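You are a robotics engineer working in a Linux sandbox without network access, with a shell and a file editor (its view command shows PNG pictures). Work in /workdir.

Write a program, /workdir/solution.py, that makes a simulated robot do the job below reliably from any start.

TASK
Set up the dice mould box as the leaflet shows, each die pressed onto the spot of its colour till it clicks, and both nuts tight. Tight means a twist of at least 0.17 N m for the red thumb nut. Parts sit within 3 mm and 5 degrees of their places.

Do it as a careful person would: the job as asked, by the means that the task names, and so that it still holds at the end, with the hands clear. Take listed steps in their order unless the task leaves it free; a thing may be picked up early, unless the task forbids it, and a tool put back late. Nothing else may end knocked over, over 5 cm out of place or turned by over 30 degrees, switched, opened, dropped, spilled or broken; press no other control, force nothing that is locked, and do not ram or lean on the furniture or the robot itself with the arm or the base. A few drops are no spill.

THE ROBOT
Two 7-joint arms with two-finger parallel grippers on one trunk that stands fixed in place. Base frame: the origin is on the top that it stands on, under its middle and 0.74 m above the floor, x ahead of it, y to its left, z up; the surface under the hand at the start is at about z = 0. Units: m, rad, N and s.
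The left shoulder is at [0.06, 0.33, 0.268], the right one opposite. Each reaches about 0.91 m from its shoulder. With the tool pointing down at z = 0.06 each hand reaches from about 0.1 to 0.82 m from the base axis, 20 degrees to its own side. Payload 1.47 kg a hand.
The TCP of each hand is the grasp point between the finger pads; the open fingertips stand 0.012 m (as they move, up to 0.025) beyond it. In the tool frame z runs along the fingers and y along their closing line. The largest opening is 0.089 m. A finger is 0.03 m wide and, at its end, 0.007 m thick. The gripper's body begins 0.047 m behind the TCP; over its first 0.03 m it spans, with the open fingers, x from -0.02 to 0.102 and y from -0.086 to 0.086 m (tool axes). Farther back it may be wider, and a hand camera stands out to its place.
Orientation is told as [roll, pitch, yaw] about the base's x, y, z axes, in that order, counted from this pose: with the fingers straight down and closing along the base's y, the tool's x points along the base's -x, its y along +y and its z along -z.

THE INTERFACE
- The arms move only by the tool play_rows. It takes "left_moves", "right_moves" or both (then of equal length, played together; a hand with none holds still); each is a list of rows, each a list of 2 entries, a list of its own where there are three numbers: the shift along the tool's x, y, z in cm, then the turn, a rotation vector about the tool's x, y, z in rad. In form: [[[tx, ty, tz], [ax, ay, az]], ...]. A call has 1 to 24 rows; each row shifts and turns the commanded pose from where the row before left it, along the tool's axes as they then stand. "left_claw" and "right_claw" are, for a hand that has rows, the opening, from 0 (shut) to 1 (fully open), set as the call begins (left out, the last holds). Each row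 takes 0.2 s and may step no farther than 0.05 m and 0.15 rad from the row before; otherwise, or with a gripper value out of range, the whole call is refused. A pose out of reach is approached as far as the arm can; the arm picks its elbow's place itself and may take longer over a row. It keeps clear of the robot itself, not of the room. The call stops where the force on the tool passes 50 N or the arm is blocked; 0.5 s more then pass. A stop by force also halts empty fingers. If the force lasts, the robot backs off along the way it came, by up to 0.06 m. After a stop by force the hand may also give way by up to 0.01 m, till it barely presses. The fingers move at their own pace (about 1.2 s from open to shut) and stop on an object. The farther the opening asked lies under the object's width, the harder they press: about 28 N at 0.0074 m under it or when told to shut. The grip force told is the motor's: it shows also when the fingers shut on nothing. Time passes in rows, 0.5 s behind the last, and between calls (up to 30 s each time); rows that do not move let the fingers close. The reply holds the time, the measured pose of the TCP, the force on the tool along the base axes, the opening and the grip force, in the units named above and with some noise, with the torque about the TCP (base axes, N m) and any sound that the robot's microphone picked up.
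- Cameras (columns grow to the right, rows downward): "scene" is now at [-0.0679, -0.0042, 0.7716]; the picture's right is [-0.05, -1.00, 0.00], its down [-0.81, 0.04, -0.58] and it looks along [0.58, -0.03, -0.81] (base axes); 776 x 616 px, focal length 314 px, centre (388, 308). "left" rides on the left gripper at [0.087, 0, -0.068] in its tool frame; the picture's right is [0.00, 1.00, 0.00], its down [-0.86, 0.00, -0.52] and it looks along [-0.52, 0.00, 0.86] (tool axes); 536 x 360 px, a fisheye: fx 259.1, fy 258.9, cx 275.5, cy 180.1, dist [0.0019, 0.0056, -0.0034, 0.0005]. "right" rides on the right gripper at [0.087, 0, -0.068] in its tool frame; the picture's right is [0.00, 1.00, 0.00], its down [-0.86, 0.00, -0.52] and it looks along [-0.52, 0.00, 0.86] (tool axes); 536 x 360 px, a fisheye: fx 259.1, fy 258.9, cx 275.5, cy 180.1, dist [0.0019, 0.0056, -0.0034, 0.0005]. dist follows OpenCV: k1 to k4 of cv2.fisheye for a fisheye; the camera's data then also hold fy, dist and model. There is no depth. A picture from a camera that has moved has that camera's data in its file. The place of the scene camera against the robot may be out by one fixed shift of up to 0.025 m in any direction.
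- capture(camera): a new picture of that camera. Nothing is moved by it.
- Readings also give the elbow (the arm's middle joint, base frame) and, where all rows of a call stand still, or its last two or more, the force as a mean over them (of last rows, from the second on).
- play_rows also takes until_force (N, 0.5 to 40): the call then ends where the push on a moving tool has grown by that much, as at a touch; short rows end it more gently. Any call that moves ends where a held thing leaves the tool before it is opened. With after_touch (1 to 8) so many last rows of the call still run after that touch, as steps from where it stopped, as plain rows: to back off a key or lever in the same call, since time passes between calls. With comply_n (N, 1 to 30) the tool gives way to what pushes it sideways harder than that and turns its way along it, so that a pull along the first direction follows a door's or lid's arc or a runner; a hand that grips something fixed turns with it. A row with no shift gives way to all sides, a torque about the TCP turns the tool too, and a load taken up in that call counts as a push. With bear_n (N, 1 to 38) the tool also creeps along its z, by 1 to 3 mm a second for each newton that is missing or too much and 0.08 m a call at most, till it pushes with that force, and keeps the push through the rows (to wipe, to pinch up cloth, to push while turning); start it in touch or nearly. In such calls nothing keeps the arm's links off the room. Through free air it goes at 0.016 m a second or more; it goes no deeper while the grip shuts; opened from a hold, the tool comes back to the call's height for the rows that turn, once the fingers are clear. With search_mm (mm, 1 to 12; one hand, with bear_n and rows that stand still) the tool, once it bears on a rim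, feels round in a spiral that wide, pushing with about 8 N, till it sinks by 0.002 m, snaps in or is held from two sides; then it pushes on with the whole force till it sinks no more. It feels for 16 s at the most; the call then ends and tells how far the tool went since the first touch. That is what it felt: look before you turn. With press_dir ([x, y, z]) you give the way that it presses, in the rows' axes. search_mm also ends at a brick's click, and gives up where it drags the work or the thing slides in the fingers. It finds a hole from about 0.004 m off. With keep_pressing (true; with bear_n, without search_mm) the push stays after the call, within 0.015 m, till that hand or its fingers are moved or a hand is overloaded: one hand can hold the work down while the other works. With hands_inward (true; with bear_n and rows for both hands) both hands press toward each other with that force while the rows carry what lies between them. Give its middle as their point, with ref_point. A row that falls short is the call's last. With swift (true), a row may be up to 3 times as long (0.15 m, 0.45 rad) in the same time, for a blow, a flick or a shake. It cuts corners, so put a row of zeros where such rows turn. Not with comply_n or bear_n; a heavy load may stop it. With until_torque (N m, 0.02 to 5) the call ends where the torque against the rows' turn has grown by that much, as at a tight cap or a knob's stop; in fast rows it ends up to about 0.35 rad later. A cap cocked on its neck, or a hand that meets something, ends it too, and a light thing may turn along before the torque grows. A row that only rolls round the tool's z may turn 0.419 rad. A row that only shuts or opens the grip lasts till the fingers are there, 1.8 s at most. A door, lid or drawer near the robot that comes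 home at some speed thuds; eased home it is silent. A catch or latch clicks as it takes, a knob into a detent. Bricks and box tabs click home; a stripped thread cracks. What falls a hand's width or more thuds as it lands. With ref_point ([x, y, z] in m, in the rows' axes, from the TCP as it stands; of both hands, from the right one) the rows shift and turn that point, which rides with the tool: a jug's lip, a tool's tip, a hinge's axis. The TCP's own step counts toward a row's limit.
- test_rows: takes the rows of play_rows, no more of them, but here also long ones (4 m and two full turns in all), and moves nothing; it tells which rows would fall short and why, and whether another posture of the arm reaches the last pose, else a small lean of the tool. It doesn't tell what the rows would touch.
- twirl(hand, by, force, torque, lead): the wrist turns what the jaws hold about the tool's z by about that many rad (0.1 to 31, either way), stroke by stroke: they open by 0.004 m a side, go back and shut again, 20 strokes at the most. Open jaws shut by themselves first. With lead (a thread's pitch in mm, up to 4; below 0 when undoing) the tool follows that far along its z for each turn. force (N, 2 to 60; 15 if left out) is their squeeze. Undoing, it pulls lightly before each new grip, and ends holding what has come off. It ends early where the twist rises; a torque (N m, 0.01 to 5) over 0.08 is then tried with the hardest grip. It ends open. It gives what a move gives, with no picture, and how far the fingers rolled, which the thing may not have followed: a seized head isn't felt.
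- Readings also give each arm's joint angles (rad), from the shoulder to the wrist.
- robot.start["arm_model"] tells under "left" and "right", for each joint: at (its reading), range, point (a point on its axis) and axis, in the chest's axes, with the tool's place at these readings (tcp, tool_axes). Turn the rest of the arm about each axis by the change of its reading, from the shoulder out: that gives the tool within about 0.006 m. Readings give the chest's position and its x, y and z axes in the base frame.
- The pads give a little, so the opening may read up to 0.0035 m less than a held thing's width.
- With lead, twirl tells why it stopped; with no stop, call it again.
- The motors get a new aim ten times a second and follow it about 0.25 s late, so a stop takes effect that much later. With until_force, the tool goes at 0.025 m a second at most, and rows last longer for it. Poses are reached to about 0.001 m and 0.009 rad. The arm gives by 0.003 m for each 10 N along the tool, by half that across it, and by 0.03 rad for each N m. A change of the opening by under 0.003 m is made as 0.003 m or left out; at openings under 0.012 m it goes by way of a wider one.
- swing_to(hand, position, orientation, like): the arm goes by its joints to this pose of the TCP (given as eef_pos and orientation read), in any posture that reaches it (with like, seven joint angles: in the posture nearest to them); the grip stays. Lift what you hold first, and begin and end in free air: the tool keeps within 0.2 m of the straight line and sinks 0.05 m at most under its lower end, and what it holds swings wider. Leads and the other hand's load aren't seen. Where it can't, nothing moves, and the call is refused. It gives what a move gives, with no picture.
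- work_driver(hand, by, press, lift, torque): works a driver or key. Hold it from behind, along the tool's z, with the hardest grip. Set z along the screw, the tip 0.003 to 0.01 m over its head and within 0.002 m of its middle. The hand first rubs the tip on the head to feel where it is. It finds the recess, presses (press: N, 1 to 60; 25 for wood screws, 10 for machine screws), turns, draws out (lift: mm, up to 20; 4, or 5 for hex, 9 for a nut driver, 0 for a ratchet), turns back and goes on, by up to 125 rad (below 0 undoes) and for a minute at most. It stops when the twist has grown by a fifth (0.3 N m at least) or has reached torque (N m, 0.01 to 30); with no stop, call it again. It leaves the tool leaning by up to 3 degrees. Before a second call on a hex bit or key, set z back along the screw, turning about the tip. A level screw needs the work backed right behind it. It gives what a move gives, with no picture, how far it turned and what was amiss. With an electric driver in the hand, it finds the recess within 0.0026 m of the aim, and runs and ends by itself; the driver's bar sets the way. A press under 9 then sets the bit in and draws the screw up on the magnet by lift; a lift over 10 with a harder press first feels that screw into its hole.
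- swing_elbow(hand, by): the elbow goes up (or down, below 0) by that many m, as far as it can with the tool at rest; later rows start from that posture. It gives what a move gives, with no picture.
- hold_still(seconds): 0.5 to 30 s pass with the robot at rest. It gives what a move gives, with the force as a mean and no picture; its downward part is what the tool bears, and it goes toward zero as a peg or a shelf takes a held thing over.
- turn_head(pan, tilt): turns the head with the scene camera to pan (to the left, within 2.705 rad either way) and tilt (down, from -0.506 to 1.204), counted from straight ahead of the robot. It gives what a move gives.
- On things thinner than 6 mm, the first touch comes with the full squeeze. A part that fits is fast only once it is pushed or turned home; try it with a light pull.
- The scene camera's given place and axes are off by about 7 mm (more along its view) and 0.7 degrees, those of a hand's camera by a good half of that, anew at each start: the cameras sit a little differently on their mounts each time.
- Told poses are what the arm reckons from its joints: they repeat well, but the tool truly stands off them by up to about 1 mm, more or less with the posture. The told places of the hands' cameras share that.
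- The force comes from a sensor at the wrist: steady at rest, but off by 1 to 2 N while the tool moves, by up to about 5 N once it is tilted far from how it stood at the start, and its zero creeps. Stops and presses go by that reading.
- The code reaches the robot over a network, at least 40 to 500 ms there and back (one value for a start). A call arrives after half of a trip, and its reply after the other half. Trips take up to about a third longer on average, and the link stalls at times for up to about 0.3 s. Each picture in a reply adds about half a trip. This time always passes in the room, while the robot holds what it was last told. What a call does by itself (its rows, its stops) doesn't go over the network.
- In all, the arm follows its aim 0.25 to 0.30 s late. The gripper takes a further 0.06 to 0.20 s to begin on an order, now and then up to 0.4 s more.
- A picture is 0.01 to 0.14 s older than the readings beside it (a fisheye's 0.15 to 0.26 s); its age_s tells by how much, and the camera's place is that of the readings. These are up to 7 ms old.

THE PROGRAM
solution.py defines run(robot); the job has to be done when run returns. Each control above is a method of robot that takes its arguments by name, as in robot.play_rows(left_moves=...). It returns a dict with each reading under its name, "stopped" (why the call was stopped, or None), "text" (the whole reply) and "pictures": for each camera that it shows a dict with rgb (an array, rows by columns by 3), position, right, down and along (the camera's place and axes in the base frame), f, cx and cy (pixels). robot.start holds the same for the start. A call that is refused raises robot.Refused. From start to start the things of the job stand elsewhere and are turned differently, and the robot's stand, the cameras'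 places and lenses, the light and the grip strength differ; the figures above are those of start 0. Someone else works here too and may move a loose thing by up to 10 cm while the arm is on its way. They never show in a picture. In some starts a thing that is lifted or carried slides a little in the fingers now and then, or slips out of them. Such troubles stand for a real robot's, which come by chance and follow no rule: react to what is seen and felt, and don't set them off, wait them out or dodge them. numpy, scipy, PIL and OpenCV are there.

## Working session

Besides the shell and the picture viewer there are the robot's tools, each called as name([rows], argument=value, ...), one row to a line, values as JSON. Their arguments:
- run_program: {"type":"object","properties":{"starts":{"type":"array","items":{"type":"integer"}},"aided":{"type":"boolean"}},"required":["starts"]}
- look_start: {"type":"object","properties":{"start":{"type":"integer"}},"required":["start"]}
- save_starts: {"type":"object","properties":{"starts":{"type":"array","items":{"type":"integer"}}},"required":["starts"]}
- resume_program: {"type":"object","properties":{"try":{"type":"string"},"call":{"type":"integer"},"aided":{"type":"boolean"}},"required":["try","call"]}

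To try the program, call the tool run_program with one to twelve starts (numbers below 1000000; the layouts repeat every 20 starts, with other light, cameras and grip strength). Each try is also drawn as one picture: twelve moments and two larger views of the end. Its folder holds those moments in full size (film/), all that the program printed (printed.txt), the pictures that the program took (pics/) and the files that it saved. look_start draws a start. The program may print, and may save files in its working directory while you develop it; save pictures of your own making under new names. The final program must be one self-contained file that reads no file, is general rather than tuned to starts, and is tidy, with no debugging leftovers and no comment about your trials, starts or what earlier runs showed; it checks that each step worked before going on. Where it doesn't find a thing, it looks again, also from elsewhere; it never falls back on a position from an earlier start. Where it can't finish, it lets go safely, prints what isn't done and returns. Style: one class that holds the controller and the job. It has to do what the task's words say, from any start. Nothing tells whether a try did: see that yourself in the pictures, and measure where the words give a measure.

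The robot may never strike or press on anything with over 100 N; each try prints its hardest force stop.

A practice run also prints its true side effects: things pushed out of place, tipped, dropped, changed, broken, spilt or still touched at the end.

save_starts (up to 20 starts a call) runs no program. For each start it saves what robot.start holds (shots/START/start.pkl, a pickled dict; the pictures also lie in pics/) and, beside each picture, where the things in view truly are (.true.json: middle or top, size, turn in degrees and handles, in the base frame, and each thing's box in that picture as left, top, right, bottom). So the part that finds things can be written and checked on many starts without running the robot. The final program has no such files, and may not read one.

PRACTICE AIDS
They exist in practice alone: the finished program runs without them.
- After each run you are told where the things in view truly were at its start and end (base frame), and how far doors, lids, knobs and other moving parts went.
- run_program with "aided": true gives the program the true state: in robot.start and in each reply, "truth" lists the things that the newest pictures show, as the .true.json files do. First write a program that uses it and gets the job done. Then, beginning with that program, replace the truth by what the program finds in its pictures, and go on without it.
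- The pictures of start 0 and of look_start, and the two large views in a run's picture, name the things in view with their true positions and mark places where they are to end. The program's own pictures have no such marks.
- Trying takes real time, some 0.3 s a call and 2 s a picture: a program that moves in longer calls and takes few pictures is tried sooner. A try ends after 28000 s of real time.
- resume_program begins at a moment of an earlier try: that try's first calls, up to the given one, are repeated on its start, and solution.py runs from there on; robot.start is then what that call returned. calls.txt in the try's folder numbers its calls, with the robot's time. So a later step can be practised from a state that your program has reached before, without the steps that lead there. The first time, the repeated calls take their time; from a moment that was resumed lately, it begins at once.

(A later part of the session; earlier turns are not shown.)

```bash
cd /workdir; wc -l dev/*.py; cat dev/mk.sh; cat dev/geo.py; cat dev/ctl.py
```

```text
   302 dev/ctl.py
    97 dev/dbg.py
   123 dev/geo.py
   504 dev/job.py
   170 dev/parts.py
    36 dev/probe.py
   388 dev/see.py
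   250 dev/vis.py
  1870 total
#!/bin/sh
# usage: mk.sh [debug files...]
cd /workdir/dev; cat geo.py vis.py parts.py ctl.py see.py job.py "$@" > /workdir/solution.py; python -m py_compile /workdir/solution.py && wc -l /workdir/solution.py
"""Sets up the dice mould box: seven dice, four posts, four walls, the clamp frame and two nuts.

Everything is found with the hand cameras, which are first calibrated on the base's coloured spots.
Parts that lie on their side are stood up by passing them from one hand to the other.
"""
import itertools
import re
from types import SimpleNamespace as Bag

import cv2
import numpy as np
from scipy.spatial import ConvexHull
from scipy.spatial.transform import Rotation

MM = 1e-3
AHEAD, LEFT, UP = np.eye(3)
DOWN = np.diag([-1.0, 1.0, -1.0])
HANDS = ("left", "right")
OTHER = {"left": "right", "right": "left"}
SIDE = {"left": 1, "right": -1}
FULL_OPEN = 0.089
WRIST = 0.247
ELBOW_ROOM = 0.62
CAMERA = np.array([0.087, 0, -0.068])
MAST = np.array([-0.025, 0, 0])
JOINT_GIVE, TOOL_GIVE = 1.05e-3, 0.16e-3
SPARE_ROUNDS = 30


# ---------------------------------------------------------------------- geometry

def turn(vec):
    """Rotation matrix of a rotation vector."""
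    return cv2.Rodrigues(np.array(vec, float))[0]


def turn_vec(rot):
    return Rotation.from_matrix(rot).as_rotvec()


def pose(pos=(0, 0, 0), rot=None):
    out = np.eye(4)
    out[:3, 3] = pos
    if rot is not None:
        out[:3, :3] = rot
    return out


def flat_pose(x, y, yaw, z=0.0):
    return pose((x, y, z), turn(UP * yaw))


def tool_down(pos, yaw):
    return pose(pos, turn(UP * yaw) @ DOWN)


def raised(at, by):
    return pose(UP * by) @ at


def backed(tool, by):
    return tool @ pose(-UP * by)


def turned_about(point, rot):
    return pose(point - rot @ point, rot)


def inv(at):
    return pose(-at[:3, :3].T @ at[:3, 3], at[:3, :3].T)


def carry(at, points):
    return np.asarray(points, float) @ at[:3, :3].T + at[:3, 3]


def apart(a, b):
    """Distance and angle between two poses."""
    return norm(a[:3, 3] - b[:3, 3]), norm(turn_vec(a[:3, :3].T @ b[:3, :3]))


def wrap(angle):
    return (angle + np.pi) % (2 * np.pi) - np.pi


def heading(vec):
    return np.arctan2(vec[1], vec[0])


def norm(vec):
    return np.linalg.norm(vec, axis=-1)


def unit(vec):
    return vec / max(norm(vec), 1e-9)


def eased(count):
    share = np.arange(1, count + 1) / count
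    return 0.5 * share + 0.5 * share ** 2 * (3 - 2 * share)


def ring(radius, z, count=24, phase=0.0):
    a = phase + 2 * np.pi * np.arange(count) / count
    return np.c_[radius * np.cos(a), radius * np.sin(a), np.full(count, z)]


def grid(xs, ys, zs):
    return np.array(list(itertools.product(xs, ys, zs)), float)


def box(x0, x1, y0, y1, z0, z1):
    return grid((x0, x1), (y0, y1), (z0, z1))


def box_gap(boxes, points):
    """Least distance from some boxes to some points, up to 0.04 m; below zero inside a box."""
    low, high = boxes[:, 0::2], boxes[:, 1::2]
    points = points[((points > low.min(0) - 0.04) & (points < high.max(0) + 0.04)).all(1)][:, None]
    out = np.maximum(low - points, points - high)
    return (norm(out.clip(0)) + out.max(-1).clip(None, 0)).min(initial=0.04)


class MouldBoxJob:
    """The controller and the job. A step that goes wrong raises RuntimeError and is tried again."""

    def __init__(self, robot):
        self.robot, self.now = robot, robot.start
        self.arms = {hand: self.describe_arm(hand) for hand in HANDS}
        self.steps = [[Bag(kind=kind, pose=flat_pose(x * MM, y * MM, np.radians(yaw), z * MM), filled=None, doubtful=False)
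                       for kind, x, y, z, yaw in step] for step in STEPS]
        self.seats = [seat for step in self.steps for seat in step]
        self.base = self.leaflet = self.rack = self.table = self.free_table = None
        self.loose, self.misses, self.postures = [], [], {}
        self.clicks, self.failures, self.tight = 0, 0, False

    def describe_arm(self, hand):
        model = {k: np.array(v, float) for k, v in self.now["arm_model"][hand].items()}
        chest = pose(self.now["chest position"], np.array(self.now["chest axes"]).T)
        return Bag(zero=model["at"], limits=model["range"], points=carry(chest, model["point"]),
                   axes=model["axis"] @ chest[:3, :3].T, tool=chest @ pose(model["tcp"], model["tool_axes"].T),
                   aim=self.tool(hand), opening=FULL_OPEN, load=None, retreat=None, eye=np.zeros(7), gain=None)

    # ------------------------------------------------------------------ readings

    def tool(self, hand):
        rot = Rotation.from_euler("xyz", self.now[hand + "_orientation"]).as_matrix() @ DOWN
        return pose(self.now[hand + "_eef_pos"], rot)

    def joints(self, hand):
        return np.array(self.now[hand + "_joint angles"])

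    def width(self, hand):
        return self.now[hand + "_grip_width"]

    def force(self, hand):
        return np.array(self.now.get(hand + "_mean force", self.now[hand + "_wrist_force"]))

    # ------------------------------------------------------------------ kinematics

    def forward(self, hand, q):
        """Tool pose at these joint angles, with each joint's point and axis."""
        arm = self.arms[hand]
        rot, shift, points, axes = np.eye(3), np.zeros(3), [], []
        for point, axis, angle in zip(arm.points, arm.axes, q - arm.zero):
            points.append(rot @ point + shift)
            axes.append(rot @ axis)
            rot = rot @ turn(axis * angle)
            shift = points[-1] - rot @ point
        return pose(shift, rot) @ arm.tool, np.array(points), np.array(axes)

    def posture(self, hand, target):
        """Joint angles, elbow up, that reach a tool pose with the forearm clear of the leaflet; else None."""
        key = hand, (np.round(target, 4) + 0.0).tobytes()
        if key not in self.postures:
            self.postures[key] = self.solve(hand, target)
        q, forearm = self.postures[key]
        if q is not None and self.leaflet is not None:
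            local = np.c_[carry(inv(self.leaflet), forearm) / MM, np.ones(len(forearm))]
            if (local @ STAND.faces[0].T).max(1).min() < 60:
                return None
        return q

    def solve(self, hand, target):
        """Joint angles for a tool pose, with room to spare at each joint, and points along the forearm."""
        arm = self.arms[hand]
        wrist = target[:3, 3] - WRIST * target[:3, 2] - arm.points[0]
        if not 0.1 < norm(wrist) < 0.73 or abs(wrist[1] + arm.points[0, 1]) > max(ELBOW_ROOM, abs(target[1, 3]) + 0.02):
            return None, None
        q = np.array([heading(wrist) * np.sign(arm.axes[0, 2]), 0.2, 0, 1.7, 0, 1.3, 0])
        tool, _, axes = self.forward(hand, q)
        twist = tool[:3, :3].T @ target[:3, :3]
        q[6] = np.arctan2(twist[1, 0] - twist[0, 1], twist[0, 0] + twist[1, 1]) * np.sign(axes[6] @ tool[:3, 2])
        free = [0, 1, 3, 4, 5, 6]
        for _ in range(25):
            tool, points, axes = self.forward(hand, q)
            error = np.r_[target[:3, 3] - tool[:3, 3], 0.3 * cv2.Rodrigues(target[:3, :3] @ tool[:3, :3].T)[0][:, 0]]
            if norm(error) < 3e-4:
                q[6] = wrap(q[6])
                inside = (q > arm.limits[:, 0] + 0.12).all() and (q < arm.limits[:, 1] - 0.12).all()
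                forearm, other = np.linspace(points[3], points[5], 8), self.arms[OTHER[hand]].points[0]
                clear = all(norm((limb - foot)[..., :2]).min() > room for limb, foot, room in (
                    (forearm, other, 0.2), (wrist + arm.points[0], other, 0.175), (forearm, MAST, 0.11), (forearm[:1], MAST, 0.15)))
                return q if inside and clear and q[3] > 0.5 and q[5] > 0.15 else None, forearm
            jac = np.c_[np.cross(axes, tool[:3, 3] - points), 0.3 * axes][free].T
            step = jac.T @ np.linalg.solve(jac @ jac.T + 1e-4 * np.eye(6), error)
            q[free] += step / max(1, abs(step).max() / 0.5)
        return None, None

    # ------------------------------------------------------------------ clearance

    def seated(self, but=None):
        """The parts on the base, as (shape, pose) pairs."""
        return [(PARTS[seat.kind].shape, self.base @ seat.filled) for seat in self.seats
                if seat.filled is not None and seat is not but]

    def obstacles(self, but=None):
        """Points on all that a hand must not touch, but for one loose part or seat."""
        things = [(PARTS[thing.kind].shape, thing.pose) for thing in self.loose if thing is not but]
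        if self.base is not None:
            things += [(PLATE, self.base), (RODS, self.base)] + self.seated(but)
        if self.leaflet is not None:
            things.append((STAND, self.leaflet))
        if self.rack is not None:
            things.append((RACK, self.rack))
        columns = [(arm.points[0] * [1, 1, 0], 0.07, 0.34) for arm in self.arms.values()] + [(MAST, 0.06, 0.7)]
        return np.vstack([carry(at, shape.cloud) for shape, at in things]
                         + [foot + ring(radius, z) for foot, radius, top in columns for z in np.arange(0, top, 0.02)])

    @staticmethod
    def hand_cloud(opening):
        return np.vstack([grid(*[np.linspace(a, b, int((b - a) / (0.005 if k < 6 else 0.016)) + 2) for a, b in limits.reshape(3, 2)])
                          for k, limits in enumerate(gripper_boxes(opening))])

    @staticmethod
    def clearance(tool, opening, points, load=None):
        """Room between a hand, with what it carries, and some points or the table."""
        boxes = gripper_boxes(opening)
        if load is not None:
            held = carry(load.hold, PARTS[load.kind].shape.points)
            boxes = np.vstack([boxes, np.c_[held.min(0), held.max(0)].ravel()])
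        lowest = tool[2, 3] + np.minimum(boxes[4:, 0::2] * tool[2, :3], boxes[4:, 1::2] * tool[2, :3]).sum(1).min()
        return min(box_gap(boxes, carry(inv(tool), points)), lowest)

    def strain(self, hand, tool, opening, points, room=5 * MM, load=None):
        """How awkward it is for a hand to come to a pose along its fingers; infinite if it cannot."""
        q = self.posture(hand, tool)
        if q is None or self.posture(hand, backed(tool, 0.06)) is None:
            return np.inf
        gap = self.clearance(tool, opening, points, load)
        return (0.2 * abs(q[6]) + 3 * max(abs(q[6]) - 2.4, 0) + 4 * max(0.8 - q[3], 0) + 3 * max(0.55 - q[5], 0)
                + 30 * max(0.18 - backed(tool, WRIST)[2, 3], 0) + 1.5 * max(1 - gap / room, 0) + 2 * max(-gap / MM, 0))

    # ------------------------------------------------------------------ motion

    def call(self, control, **arguments):
        """Works one of the robot's controls and takes its readings; gives the reason if it stopped early."""
        try:
            self.now = getattr(self.robot, control)(**arguments)
        except self.robot.Refused as refusal:
            raise RuntimeError(f"{control} was refused: {refusal}") from None
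        self.clicks += any(sound in str(self.now.get("heard")) for sound in ("snap", "click"))
        stop = self.now["stopped"] or ""
        for hand, arm in self.arms.items():
            if "left the tool" in stop and hand + " hand" in stop:
                arm.load = None
        return stop

    def rows(self, hand, poses):
        """The rows that lead a hand through some poses, as an argument for the robot."""
        steps = [inv(a) @ b for a, b in zip([self.arms[hand].aim] + poses, poses)]
        return {hand + "_moves": [[(step[:3, 3] * 100).tolist(), turn_vec(step[:3, :3]).tolist()] for step in steps]}

    def verdict(self, hand, poses):
        """What the robot says of some poses for an arm as it stands now."""
        try:
            return self.robot.test_rows(**self.rows(hand, poses[::-(len(poses) // 24 + 1)][::-1]))["text"]
        except self.robot.Refused:
            return "fall short"

    def in_reach(self, hand, poses):
        return "fall short" not in self.verdict(hand, poses)

    def barred(self, hand, tool):
        """Whether no posture reaches a pose, even with the other arm out of the way."""
        self.park(OTHER[hand])
        return "no clear posture" in self.verdict(hand, [tool])

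    def play(self, hand, poses, opening=None, expect="as was asked", **options):
        """Plays one row for each pose; tells whether they ended early, for a reason with the words expected."""
        arm = self.arms[hand]
        if opening is not None:
            arm.opening = opening
            options[hand + "_claw"] = float(np.clip(opening / FULL_OPEN, 0, 1))
        while poses:
            trail = [arm.aim] + poses[:24]
            stop = self.call("play_rows", **self.rows(hand, poses[:24]), **options)
            shift, angle = apart(self.tool(hand), trail[-1])
            astray = (shift > 2.5 * MM or angle > 0.03) and norm(self.force(hand)) < 3
            arm.aim = self.tool(hand) if stop or astray else trail[-1]
            if not stop and astray and shift > 0.02:
                stop = "the arm was blocked short of its way"
            if stop and ("left the tool" in stop or expect not in stop):
                if "blocked" in stop:
                    arm.retreat = trail[max(np.argmin([sum(apart(at, arm.aim)) for at in trail]) - 3, 0)]
                raise RuntimeError(stop)
            if stop:
                return True
            poses = (self.line(arm.aim, poses[24]) if astray and poses[24:] else poses[24:25]) + poses[25:]
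        return False

    @staticmethod
    def line(start, end, step=0.035):
        """Poses along the straight way, eased at both ends."""
        rot, shift = turn_vec(start[:3, :3].T @ end[:3, :3]), end[:3, 3] - start[:3, 3]
        count = int(np.ceil(1.25 * max(norm(shift) / step, norm(rot) / 0.13, 1e-3)))
        return [pose(start[:3, 3] + s * shift, start[:3, :3] @ turn(s * rot)) for s in eased(count)]

    def move(self, hand, target, step=0.035, **options):
        return self.play(hand, self.line(self.arms[hand].aim, target, step), **options)

    def lift(self, hand, by, step=0.035, **options):
        return self.move(hand, raised(self.arms[hand].aim, by), step, **options)

    def grip(self, hand, opening):
        self.play(hand, [self.arms[hand].aim], opening)

    def trim(self, hand, target):
        """Nudges the aim till the measured pose is at the target."""
        for within in (0.4 * MM, 0.6 * MM, 0.9 * MM):
            tool, aim = self.tool(hand), self.arms[hand].aim
            off, rot = target[:3, 3] - tool[:3, 3], turn_vec(target[:3, :3] @ tool[:3, :3].T)
            if norm(off * [1, 1, 0.4]) < within and norm(rot) < 0.01:
                break
            self.move(hand, pose(aim[:3, 3] + 0.6 * off, turn(0.6 * rot) @ aim[:3, :3]))

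    def swing(self, hand, target):
        """Goes by the joints to a pose in free air, into the usual posture."""
        orientation = Rotation.from_matrix(target[:3, :3] @ DOWN).as_euler("xyz")
        stop = self.call("swing_to", hand=hand, position=target[:3, 3].tolist(),
                         orientation=orientation.tolist(), like=self.posture(hand, target).tolist())
        self.arms[hand].aim = self.tool(hand) if stop else target
        if stop:
            raise RuntimeError(stop)

    def sweep(self, hand, start, end, q0, q1, bulge, step):
        """Poses along a bowed line, turned the way that the joints go from q0 to q1."""
        ends = [turn_vec(self.forward(hand, q)[0][:3, :3].T @ at[:3, :3]) for q, at in ((q0, start), (q1, end))]

        def at(s):
            rot = self.forward(hand, q0 + s * (q1 - q0))[0][:3, :3] @ turn((1 - s) * ends[0] + s * ends[1])
            return pose(start[:3, 3] + s * (end[:3, 3] - start[:3, 3]) + 4 * s * (1 - s) * bulge, rot)

        probe = [at(s) for s in np.linspace(0, 1, 9)]
        rate = 8 * np.max([apart(a, b) for a, b in zip(probe, probe[1:])], 0)
        return [at(s) for s in eased(int(np.ceil(1.25 * max(rate[0] / step, rate[1] / 0.14, 1e-3))))]

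    def limb(self, hand, q):
        """Points along an arm, from the elbow to the TCP."""
        tool, points, _ = self.forward(hand, q)
        return np.vstack([np.linspace(points[3], points[5], 9), np.linspace(points[5], tool[:3, 3], 6)])

    def arm_gap(self, hand, q):
        """How far an arm at these joint angles is from the other one."""
        return norm(self.limb(hand, q)[:, None] - self.limb(OTHER[hand], self.joints(OTHER[hand]))).min()

    def face(self, hand, target):
        """Swings a parked arm round towards a low pose, since rows alone would let its elbow sag aside."""
        arm = self.arms[hand]
        outward = SIDE[hand] * np.degrees(heading(backed(target, WRIST)[:3, 3] - arm.points[0]))
        if apart(arm.aim, self.station(hand, *PARK))[0] < 0.01 and target[2, 3] < 0.22 and outward < 15:
            arc = [self.station(hand, PARK[0], bearing, 0.36) for bearing in np.linspace(PARK[1], max(outward, -60), 5)]
            if all(q is not None and self.arm_gap(hand, q) > 0.22 for q in (self.posture(hand, at) for at in arc)):
                self.swing(hand, arc[-1])

    def routes(self, hand, target, opening):
        """Ways to a pose, the lowest and straightest first, each with the room that it leaves."""
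        arm, other = self.arms[hand], OTHER[hand]
        start, q0, q1 = arm.aim, self.posture(hand, arm.aim), self.posture(hand, target)
        if q0 is None or abs(q0[6] - self.joints(hand)[6]) > 2.5:
            q0 = self.joints(hand)
        points = np.vstack([self.obstacles(), carry(self.tool(other), self.hand_cloud(self.width(other)))])
        across = unit(np.cross(UP, target[:3, 3] - start[:3, 3]))
        heights, bulges = (0.07, 0.1, 0.12, 0.14, 0.17, 0.2, 0.25, 0.33, 0.38), (0, 0.06, -0.06, 0.13, -0.13, 0.22, -0.22)
        slants = (0, 1)[:1 + (max(start[2, 2], target[2, 2]) > -0.98)]
        for height, bulge, slant in sorted(itertools.product(heights, bulges, slants), key=lambda w: w[0] + 0.6 * abs(w[1]) + 0.12 * w[2]):
            a, b = ((backed if slant else raised)(at, max(height - at[2, 3], 0)) for at in (start, target))
            path = self.sweep(hand, a, b, q0, q1, bulge * across, 0.04 if arm.load else 0.047)
            gap = min(self.clearance(at, opening, points, arm.load) for at in [a] + path)
            if gap > 2 * MM and all(self.posture(hand, at) is not None for at in path[1:-1:2]):
                yield Bag(gap=gap, poses=self.line(start, a) * int(start[2, 3] < height) + path + self.line(b, target) * int(target[2, 3] < height))

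    def travel(self, hand, target, opening=None):
        """Goes to a pose by the lowest way that clears everything and that the arm can follow."""
        if self.posture(hand, target) is None:
            raise RuntimeError("a pose is out of reach")
        if np.dot(apart(self.arms[hand].aim, target), (1, 0.1)) < 4 * MM:
            return self.move(hand, target, opening=opening)
        self.face(hand, target)
        tight, doubtful = [], []
        for route in self.routes(hand, target, max(self.width(hand), opening or 0)):
            if route.gap < (18 if self.arms[hand].load else 14) * MM:
                tight.append(route)
            elif len(doubtful) < 20 and self.in_reach(hand, route.poses):
                return self.play(hand, route.poses, opening)
            else:
                doubtful.append(route)
        tight.sort(key=lambda route: -route.gap)
        if not tight + doubtful:
            raise RuntimeError("no clear way to go")
        self.play(hand, next((route for route in tight[:20] if self.in_reach(hand, route.poses)), (doubtful + tight)[0]).poses, opening)

    def station(self, hand, radius, outward, z, tilt=0.0):
        """A tool pose by its distance and bearing from the shoulder; tilt leans the camera's view outward."""
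        shoulder = flat_pose(*self.arms[hand].points[0, :2], SIDE[hand] * np.radians(outward))
        return shoulder @ pose([radius, 0, z], turn(-LEFT * np.radians(tilt))) @ tool_down([0, 0, 0], np.pi)

    def park(self, hand):
        """Takes a hand out of the other's way and sets its elbow right."""
        target = self.station(hand, *PARK)
        if apart(self.arms[hand].aim, target)[0] > 0.01:
            self.travel(hand, target)
        if abs(self.joints(hand) - self.posture(hand, target)).max() > 0.45:
            self.swing(hand, target)
```

```bash
cd /workdir; cat dev/parts.py; cat dev/dbg.py
```

```text
# ---------------------------------------------------------------------- the parts (sizes in mm)

def solid(colour, *pieces, step=5, spacing=2, shade=-np.inf):
    """A shape made of convex pieces given by their corners, with a cloud of points on its skin.

    step: the cloud's mesh. spacing: how many pixels apart its outline is probed in a picture.
    shade: the height under which its outline is not trusted, since a side in shade loses its colour."""
    skins, hulls = [], [ConvexHull(piece, qhull_options="QJ") for piece in pieces]
    for piece, hull in zip(pieces, hulls):
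        skin = []
        for a, b, c in piece[hull.simplices]:
            n = int(2 * max(norm(a - b), norm(b - c), norm(c - a)) / step) + 1
            shares = np.argwhere(np.add.outer(np.arange(n + 1), np.arange(n + 1)) <= n) / n
            skin.append(a + shares @ [b - a, c - a])
        skin = np.vstack(skin)
        skin = skin[np.argsort(-norm((skin - piece.mean(0)) / (np.ptp(piece, axis=0) + 0.1)))]
        skins.append(skin[np.unique(np.round(skin / step), axis=0, return_index=True)[1]])
    skins = [np.vstack(pair) for pair in zip(pieces, skins)]

    def ranges(groups):
        ends = np.cumsum([0] + [len(group) for group in groups])
        return [np.arange(a, b) for a, b in zip(ends[:-1], ends[1:])]

    return Bag(colour=colour, points=np.vstack(pieces) * MM, pieces=ranges(pieces), spacing=spacing, shade=shade * MM,
               cloud=np.vstack(skins) * MM, patches=ranges(skins), faces=[hull.equations for hull in hulls])


def finger_tip(opening):
    """How far the fingertips stand beyond the TCP."""
    return 25.4 * MM - 13.4 * MM * (opening / FULL_OPEN) ** 3


def gripper_boxes(opening):
    """The hand as boxes (x0, x1, y0, y1, z0, z1) in the tool's axes; the first four are the fingers."""
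    half, tip = opening / 2 / MM, finger_tip(opening) / MM
    sides = [(-16, 16, half, half + 7, tip - 42, tip), (-8.5, 8.5, half, half + 12.5, tip - 42, tip - 11),
             (-17, 17, half, half + 20, tip - 54, tip - 40), (-17, 17, 0, max(half + 29, 50), -60, tip - 54)]
    sides = [b for x0, x1, y0, y1, *z in sides for b in ((x0, x1, y0, y1, *z), (x0, x1, -y1, -y0, *z))]
    body = [(-24, 24, -56, 56, -62, -44), (-39, 39, -56, 56, -150, -58), (30, 113, -17, 17, -115, -64),
            (-61, -30, -15, 15, -136, -82), (-48, 48, -48, 48, -290, -150)]
    return np.array(sides + body) * MM


def resting(shape, rot, period, spread=(5, 5, 0.3, 0, 0, 0.3), floor=0.0, look=None):
    """A way of lying on the table: its pose over the origin, how firm it is and the outline to look for."""
    points = shape.points @ rot.T
    middle = (points.min(0) + points.max(0)) / 2
    return Bag(pose=pose([-middle[0], -middle[1], floor - points[:, 2].min()], rot), look=look or shape, spread=spread,
               yaws=np.arange(0, period, min(0.26, CELL / norm(shape.points[:, :2]).max())))


def make_part(shape, spins, ends, width, tips, turns, rests, pinches, entry, offsets=((0, 0),), leans=(0,), crown=(0, 0)):
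    """spins, ends: its symmetries. width, tips, turns, offsets, leans: its grips from above when upright.

    pinches: (point, closing line, width, extra cost) for other poses. entry: how deep it goes into its seat.
    crown: how far the fingers are apart to press on it, and how far under its top they then bear."""
    middle = (shape.points.min(0) + shape.points.max(0)) / 2 * UP
    flips = [np.eye(4), turned_about(middle, turn(AHEAD * np.pi))][:ends]
    grips = [tool_down([x * MM, y * MM, tips * MM + finger_tip(width * MM)], np.radians(yaw))
             @ turned_about(UP * 0.017, turn(LEFT * lean)) for lean in leans for x, y in offsets for yaw in turns]
    return Bag(shape=shape, middle=middle, flips=flips, spins=[flat_pose(0, 0, 2 * np.pi * k / spins) for k in range(spins)],
               width=width * MM, grips=grips, rests=rests, entry=entry * MM, crown=(crown[0] * MM, 2 * middle[2] - crown[1] * MM),
               pinches=[(np.array(p) * MM, across, w * MM, cost) for p, across, w, cost in pinches])


def make_die(colour, fold, height, rings, pinch, width):
    """A die on its foot. rings: (radius, share of the height, phase in degrees) of the head's corners."""
    head = [ring(r, 14.5 + share * height, fold, np.radians(phase)) for r, share, phase in rings]
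    head = np.vstack(head + [[[0, 0, 14.5], [0, 0, 14.5 + height]]])
    shape = solid(colour, head, np.vstack([ring(8.7, 0), ring(8.7, 9), ring(2.9, 14, 8)]),
                  np.vstack([ring(2.9, 14, 8), ring(2.9, 17.5, 8)]))
    rests = []
    for roll in np.arange(6) * np.pi / 3 / fold:
        corners = head[head[:, 2] > 15] @ turn(UP * roll).T
        rim = 9 if (corners[:, 0] < 8.7).all() else 0
        pitch = np.pi / 2 - np.arctan2(corners[:, 0] - 8.7, corners[:, 2] - rim).max()
        rests.append(resting(shape, turn(LEFT * pitch) @ turn(UP * roll), 2 * np.pi, (5, 5, 0.4, 0.15, 0.03, 0.3)))
    rests = [rests, [resting(shape, np.eye(3), 2 * np.pi / fold)]]
    flat_top = rings[-1][1] == 1
    if flat_top:
        rests.append([resting(shape, turn(AHEAD * np.pi), 2 * np.pi / fold)])
    waist = 14.5 + (height if flat_top else height / 2)
    turns = pinch + 90 + np.arange(0, 360, 180 / fold if fold % 2 else 360 / fold)
    pinches = [((0, 0, -1), None, 17.6, 0), ((0, 0, 9), None, 19, 7), ((0, 0, waist + 4), None, 21, 7)]
    radius, share, phase = rings[-1]
    slope = (1 - share) * height / ring(radius, 0, fold, np.radians(phase - pinch))[:, 0].max()
    return make_part(shape, 24, 1, width, waist - 7.5, turns, rests, pinches, 5, crown=(0, 0) if flat_top else (8, 4 * slope))


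def make_wall(length):
    shape, over_rack = (solid("glass", box(-length / 2, length / 2, -2, 2, low, 50)) for low in (0, 9))
    rests = [[resting(shape, np.eye(3), np.pi, (5, 5, 0.5, 0, 0, 0.1), 5 * MM, over_rack)],
             [resting(shape, turn(AHEAD * np.pi / 2), np.pi)]]
    pinches = [((x, 0, 25), UP, 50, 0) for x in (-39, 39)] + [((0, 0, 25), UP, 50, 7), ((0, 0, 25), LEFT, 4, 7)]
    return make_part(shape, 2, 2, 4, 35, (0, 180), rests, pinches, 50, leans=(0, 0.35, -0.35))


def make_post():
    shape = solid("black", box(-9.9, 9.9, -9.9, 9.9, 0, 56.6))
    rests = [[resting(shape, np.eye(3), np.pi / 2)], [resting(shape, turn(LEFT * np.pi / 2), np.pi)]]
    pinches = [((0, 0, z), across, 20.2, cost) for across in (AHEAD, LEFT)
               for z, cost in ((2, 0.3), (14, 0), (42.6, 0), (54.6, 0.3), (28.3, 7))]
    return make_part(shape, 4, 2, 20.2, 38, (0, 90, 180, 270), rests, pinches, 7)


def make_frame():
    ends = [np.vstack([box(s * 67, s * 86, -56, 56, 0, 10), box(s * 86, s * 116, -11, 11, 0, 10)]) for s in (1, -1)]
    shape = solid("teal", box(-86, 86, 37.5, 56, 0, 10), box(-86, 86, -56, -37.5, 0, 10), *ends, step=8)
    bars = [(0, 46.75), (0, -46.75)]
    return make_part(shape, 2, 2, 18.2, 1.5, (0, 180), [[resting(shape, np.eye(3), np.pi)]],
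                     [((x, y, 5), across, w, 3) for x, y in bars for across, w in ((LEFT, 18.2), (UP, 10))], 24, bars)


def make_nut():
    shape = solid("red", np.vstack([ring(12.5, 6), ring(12.5, 14)]), np.vstack([ring(6, 0, 12), ring(6, 6, 12)]))
    rests = [[resting(shape, turn(LEFT * np.radians(tilt)), period)] for tilt, period in ((0, 0.1), (90, 2 * np.pi), (180, 0.1))]
    pinches = [((0, 0, 10), None, 25.2, 4), ((0, 0, -4), None, 12, 0)]
    return make_part(shape, 12, 1, 25.2, 5, range(0, 360, 30), rests, pinches, 8, crown=(12, 0))


TEN_SIDED = (5, 23.0, [(11.4, 0.447, 0), (11.4, 0.553, 36)], 18, 21.7)
PARTS = {
    "frame": make_frame(), "long wall": make_wall(138), "short wall": make_wall(78),
    "post": make_post(), "nut": make_nut(),
    "red": make_die("red", 3, 16.7, [(11.6, 1, 0)], 0, 17.3),
    "orange": make_die("orange", 3, 27.4, [(12.85, 1 / 3, 0), (12.85, 2 / 3, 60)], 30, 22.6),
    "yellow": make_die("yellow", 4, 24.0, [(11.9, 0.5, 0)], 45, 17.0),
    "green": make_die("green", *TEN_SIDED),
    "pink": make_die("pink", *TEN_SIDED),
    "blue": make_die("blue", 3, 23.0, [(7.66, 0.127, 0), (10.83, 1 / 3, 37.8), (10.83, 1 / 3, -37.8),
                                       (10.83, 2 / 3, 22.2), (10.83, 2 / 3, 97.8), (7.66, 0.873, 60)], 30, 21.5),
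    "purple": make_die("purple", 5, 25.0, [(11.0, 0.276, 0), (11.0, 0.724, 36)], 18, 21.3),
}

# The mould base, in its own axes from the middle of its underside.
BASE_TOP = 14.1
SPOTS = {"green": (48, 18), "yellow": (16, 18), "orange": (-16, 18), "red": (-48, 18),
         "purple": (34, -16), "blue": (0, -16), "pink": (-34, -16)}
SPOT_SHAPES = {colour: solid(colour, ring(13, BASE_TOP, 32) + [x, y, 0]) for colour, (x, y) in SPOTS.items()}
PLATE = solid("white", box(-119.4, 119.4, -64.4, 64.4, 0.6, BASE_TOP - 0.2), step=8, spacing=4, shade=13)
RODS = solid("white", *[box(x - 3, x + 3, -3, 3, BASE_TOP, 88) for x in (-104, 104)])
RACK = solid("white", box(-135, 135, -45, 45, 0, 14), step=8, spacing=6)
SLOTS = {kind: [pose([x * MM, y * MM, 0]) for y in (28, -28)] for kind, x in (("long wall", -50), ("short wall", 85))}
THREAD_PITCH = 1.0
THREAD_LENGTH = 6.0
NUT_TORQUE, NUT_LEAST = 0.23, 0.195

# The leaflet on its stand, from the table under the middle of its lower edge, facing along x.
SHEET = pose([0, 0, 6], turn(LEFT * np.radians(-120)))
LEAFLET = solid("white", *[carry(SHEET, box(a, a + 99, b, b + 105, 0, 5)) for a in (0, 99, 198) for b in (-210, -105, 0, 105)],
                step=12, spacing=10)
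STAND = solid("white", np.vstack([box(-200, 3, -213, 213, 0, 8), box(-152, -145, -213, 213, 264, 265)]), step=11)

# The leaflet's steps; each seat is (part, x, y, z, yaw in degrees) on the base.
STEPS = [
    [(colour, *SPOTS[colour], BASE_TOP, 0) for colour in ("green", "yellow", "orange", "red")],
    [(colour, *SPOTS[colour], BASE_TOP, 0) for colour in ("purple", "blue", "pink")],
    [("post", x, y, 7.3, 0) for x in (75, -75) for y in (45, -45)],
    [("long wall", 0, y, 14, 0) for y in (45, -45)],
    [("short wall", x, 0, 14, 90) for x in (75, -75)],
    [("frame", 0, 0, 64, 0)],
    [("nut", x, 0, 80, 0) for x in (104, -104)],
]

# Where each hand waits and looks at the table from: distance and bearing from its shoulder, height and tilt.
PARK = (0.32, 40, 0.34)
STATIONS = [(0.42, 18, 0.32, 20), (0.5, -15, 0.32, 0), (0.44, -30, 0.32, 20), (0.3, -45, 0.33, 0), (0.32, 40, 0.33, 0)]
MORE_STATIONS = [(0.55, 12, 0.32, -10), (0.6, -20, 0.32, -15), (0.5, -42, 0.32, -10), (0.3, -10, 0.34, -15), (0.25, 35, 0.34, -15)]




import pickle, sys, time, traceback
np.set_printoptions(precision=1, suppress=True, linewidth=200)
LOG = open("log.txt", "w")
SAVE = True
SPARE_ROUNDS = 10
def log(*a): print(*a, file=LOG, flush=True)
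def xyz(T): return (T[:3, 3] * 1e3)
Plain = MouldBoxJob
class MouldBoxJob(Plain):
    depth = 0; ncall = 0; npic = 0
    def t(s): return "%4d %6.1f" % (s.ncall, s.now["time_s"]) + "  " * s.depth
    def call(s, control, **k):
        stop = Plain.call(s, control, **k); s.ncall += 1
        if control == "hold_still" and "heard" not in s.now: return stop
        h = k.get("hand") or ("left" if "left_moves" in k else "right")
        o = {a: v for a, v in k.items() if not a.endswith(("_moves", "position", "orientation", "like", "hand"))}
        log(s.t(), ".", control[:5], h[0], len(k.get(h + "_moves", ())), " ".join("%s=%.2g" % (a[-5:], v) for a, v in o.items()), xyz(s.tool(h)), "F", s.force(h), "w%.1f" % (s.width(h) * 1e3),
            stop[:110], s.now.get("heard", ""), s.now.get("fingers rolled", ""), "q" + ",".join("%.1f" % v for v in s.joints(h)[:6]) if control == "swing_to" or "blocked" in stop or len(k.get(h + "_moves", ())) > 13 else "")
        return stop
    def verdict(s, hand, poses):
        s.ncall += 1; return Plain.verdict(s, hand, poses)
    def barred(s, hand, tool):
        r = Plain.barred(s, hand, tool)
        if r: log(s.t(), "barred", hand, xyz(tool), tool[:3, 2])
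        return r
    def in_reach(s, hand, poses):
        r = Plain.in_reach(s, hand, poses)
        if not r: log(s.t(), "test fails", hand, xyz(poses[-1]), "top %.2f" % max(p[2, 3] for p in poses))
        return r
    def look(s, hand):
        raw = {}
        robot = s.robot
        def capture(camera):
            raw.update(robot.capture(camera=camera)); return raw
        s.robot = Bag(capture=capture)
        s.robot.hold_still = robot.hold_still; s.robot.Refused = robot.Refused
        try: cam = Plain.look(s, hand)
        finally: s.robot = robot
        s.ncall += 1; s.npic += 1; cam.n = s.npic
        if SAVE:
            d = dict(raw["pictures"][hand]); d["rgb"] = cv2.imencode(".webp", d["rgb"], [cv2.IMWRITE_WEBP_QUALITY, 101])[1]
            now = {k: v for k, v in s.now.items() if k not in ("pictures", "text")}
            def plain(t): return Bag(**{k: v for k, v in vars(t).items() if k not in ("rests", "views")}, ri=next((i for i, r in enumerate(PARTS[t.kind].rests) if r is t.rests), None))
            state = dict(arms=s.arms, steps=s.steps, base=s.base, leaflet=s.leaflet, rack=s.rack, loose=[plain(t) for t in s.loose])
            with open("views%d.pkl" % (s.npic // 60), "ab") as f: pickle.dump((s.npic, hand, d, now, state, raw.get("truth")), f)
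        s.truth = raw.get("truth")
        log(s.t(), "pic", s.npic, hand)
        return cam
    def true_in(s, kind, near):
        T = [np.array(t["centre"]) for t in getattr(s, "truth", None) or () if all(w in t["name"] for w in kind.split()) and "centre" in t]
        return (min(T, key=lambda p: norm(p - near)) - near) * 1e3 if T else ""
    def take_stock(s, cams):
        r = Plain.take_stock(s, cams)
        log(s.t(), "stock", " | ".join("%s %s %.2f z%.1f" % (t.kind, (carry(t.pose, PARTS[t.kind].middle) * 1e3).round().astype(int), t.score, t.pose[2, 2]) for t in s.loose)); return r
    def inspect(s, hand, thing):
        p = carry(thing.pose, PARTS[thing.kind].middle)
        try: Plain.inspect(s, hand, thing)
        finally:
            q = carry(thing.pose, PARTS[thing.kind].middle); log(s.t(), "inspect", thing.kind, "%.2f" % thing.score, (q - p) * 1e3, "truth", s.true_in(thing.kind, q))
    def refit_load(s, hand, cams):
        f = Plain.refit_load(s, hand, cams); l = s.arms[hand].load
        log(s.t(), "load", l.kind, len(cams), f, "|".join("%.2f %s" % (g.score, g.x * 1e3) for g in LAST[-(3 if cams[1:] or l.kind == "frame" else 1):]), "truth", s.true_in(l.kind, carry(s.tool(hand) @ l.hold, PARTS[l.kind].middle))); return f
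    def refit_base(s, cams, spread=2.0):
        b = s.base; r = Plain.refit_base(s, cams, spread)
        log(s.t(), "base", r, "%.2f" % LAST[-1].score, xyz(s.base) - xyz(b), "%.1f" % (wrap(heading(s.base[:3, 0]) - heading(b[:3, 0])) * 1e3)); return r
    def side_view(s, hand):
        t = time.process_time(); r = Plain.side_view(s, hand); log(s.t(), "side", len(r), "base %.2f" % LAST[-1].score, LAST[-1].x * 1e3, "cpu %.1f" % (time.process_time() - t)); return r
    def calibrate(s, hand, far):
        r = Plain.calibrate(s, hand, far); log(s.t(), "eye", hand, len(r), s.arms[hand].eye * 1e3, xyz(s.base), np.degrees(heading(s.base[:3, 0]))); return r
    def choose(s, *a):
        w = Plain.choose(s, *a); log(s.t(), "choose", w.kind, w.hand, w.ready, "%.1f" % w.cost, xyz(w.tool), "open %.0f" % (w.opening * 1e3)); return w
    def plan_meeting(s, giver):
        t = time.process_time(); m = Plain.plan_meeting(s, giver); log(s.t(), "meeting", m and ("%.1f" % m.cost, xyz(m.offer), m.offer[:3, 2]), "cpu %.1f" % (time.process_time() - t)); return m
def traced(name):
    def method(s, *a, **k):
        log(s.t(), name, *[x if isinstance(x, (str, int, float)) else getattr(x, "kind", "") for x in a]); s.depth += 1
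        try:
            r = getattr(Plain, name)(s, *a, **k)
            if r is not None: log(s.t(), name, "->", r)
            return r
        except RuntimeError as e:
            log(s.t(), "!!", name, e); raise
        finally: s.depth -= 1
    setattr(MouldBoxJob, name, method)
for name in "fill put_in hand_over set_down survey lower_in slot_in press feel_top turn_nut free_hands get_ready hunt".split(): traced(name)
LAST = [None]; plain_fit = fit
def fit(*a, **k):
    LAST.append(plain_fit(*a, **k)); del LAST[:-4]; return LAST[-1]
def run(robot):
    job = MouldBoxJob(robot)
    try: job.work()
    except Exception:
        log(traceback.format_exc()); print(traceback.format_exc()[-600:])
    import resource
    print("t=%.0f calls=%d pics=%d cpu=%.0f mem=%.0f" % (job.now["time_s"], job.ncall, job.npic, time.process_time(), resource.getrusage(resource.RUSAGE_SELF).ru_maxrss / 1e3))
```

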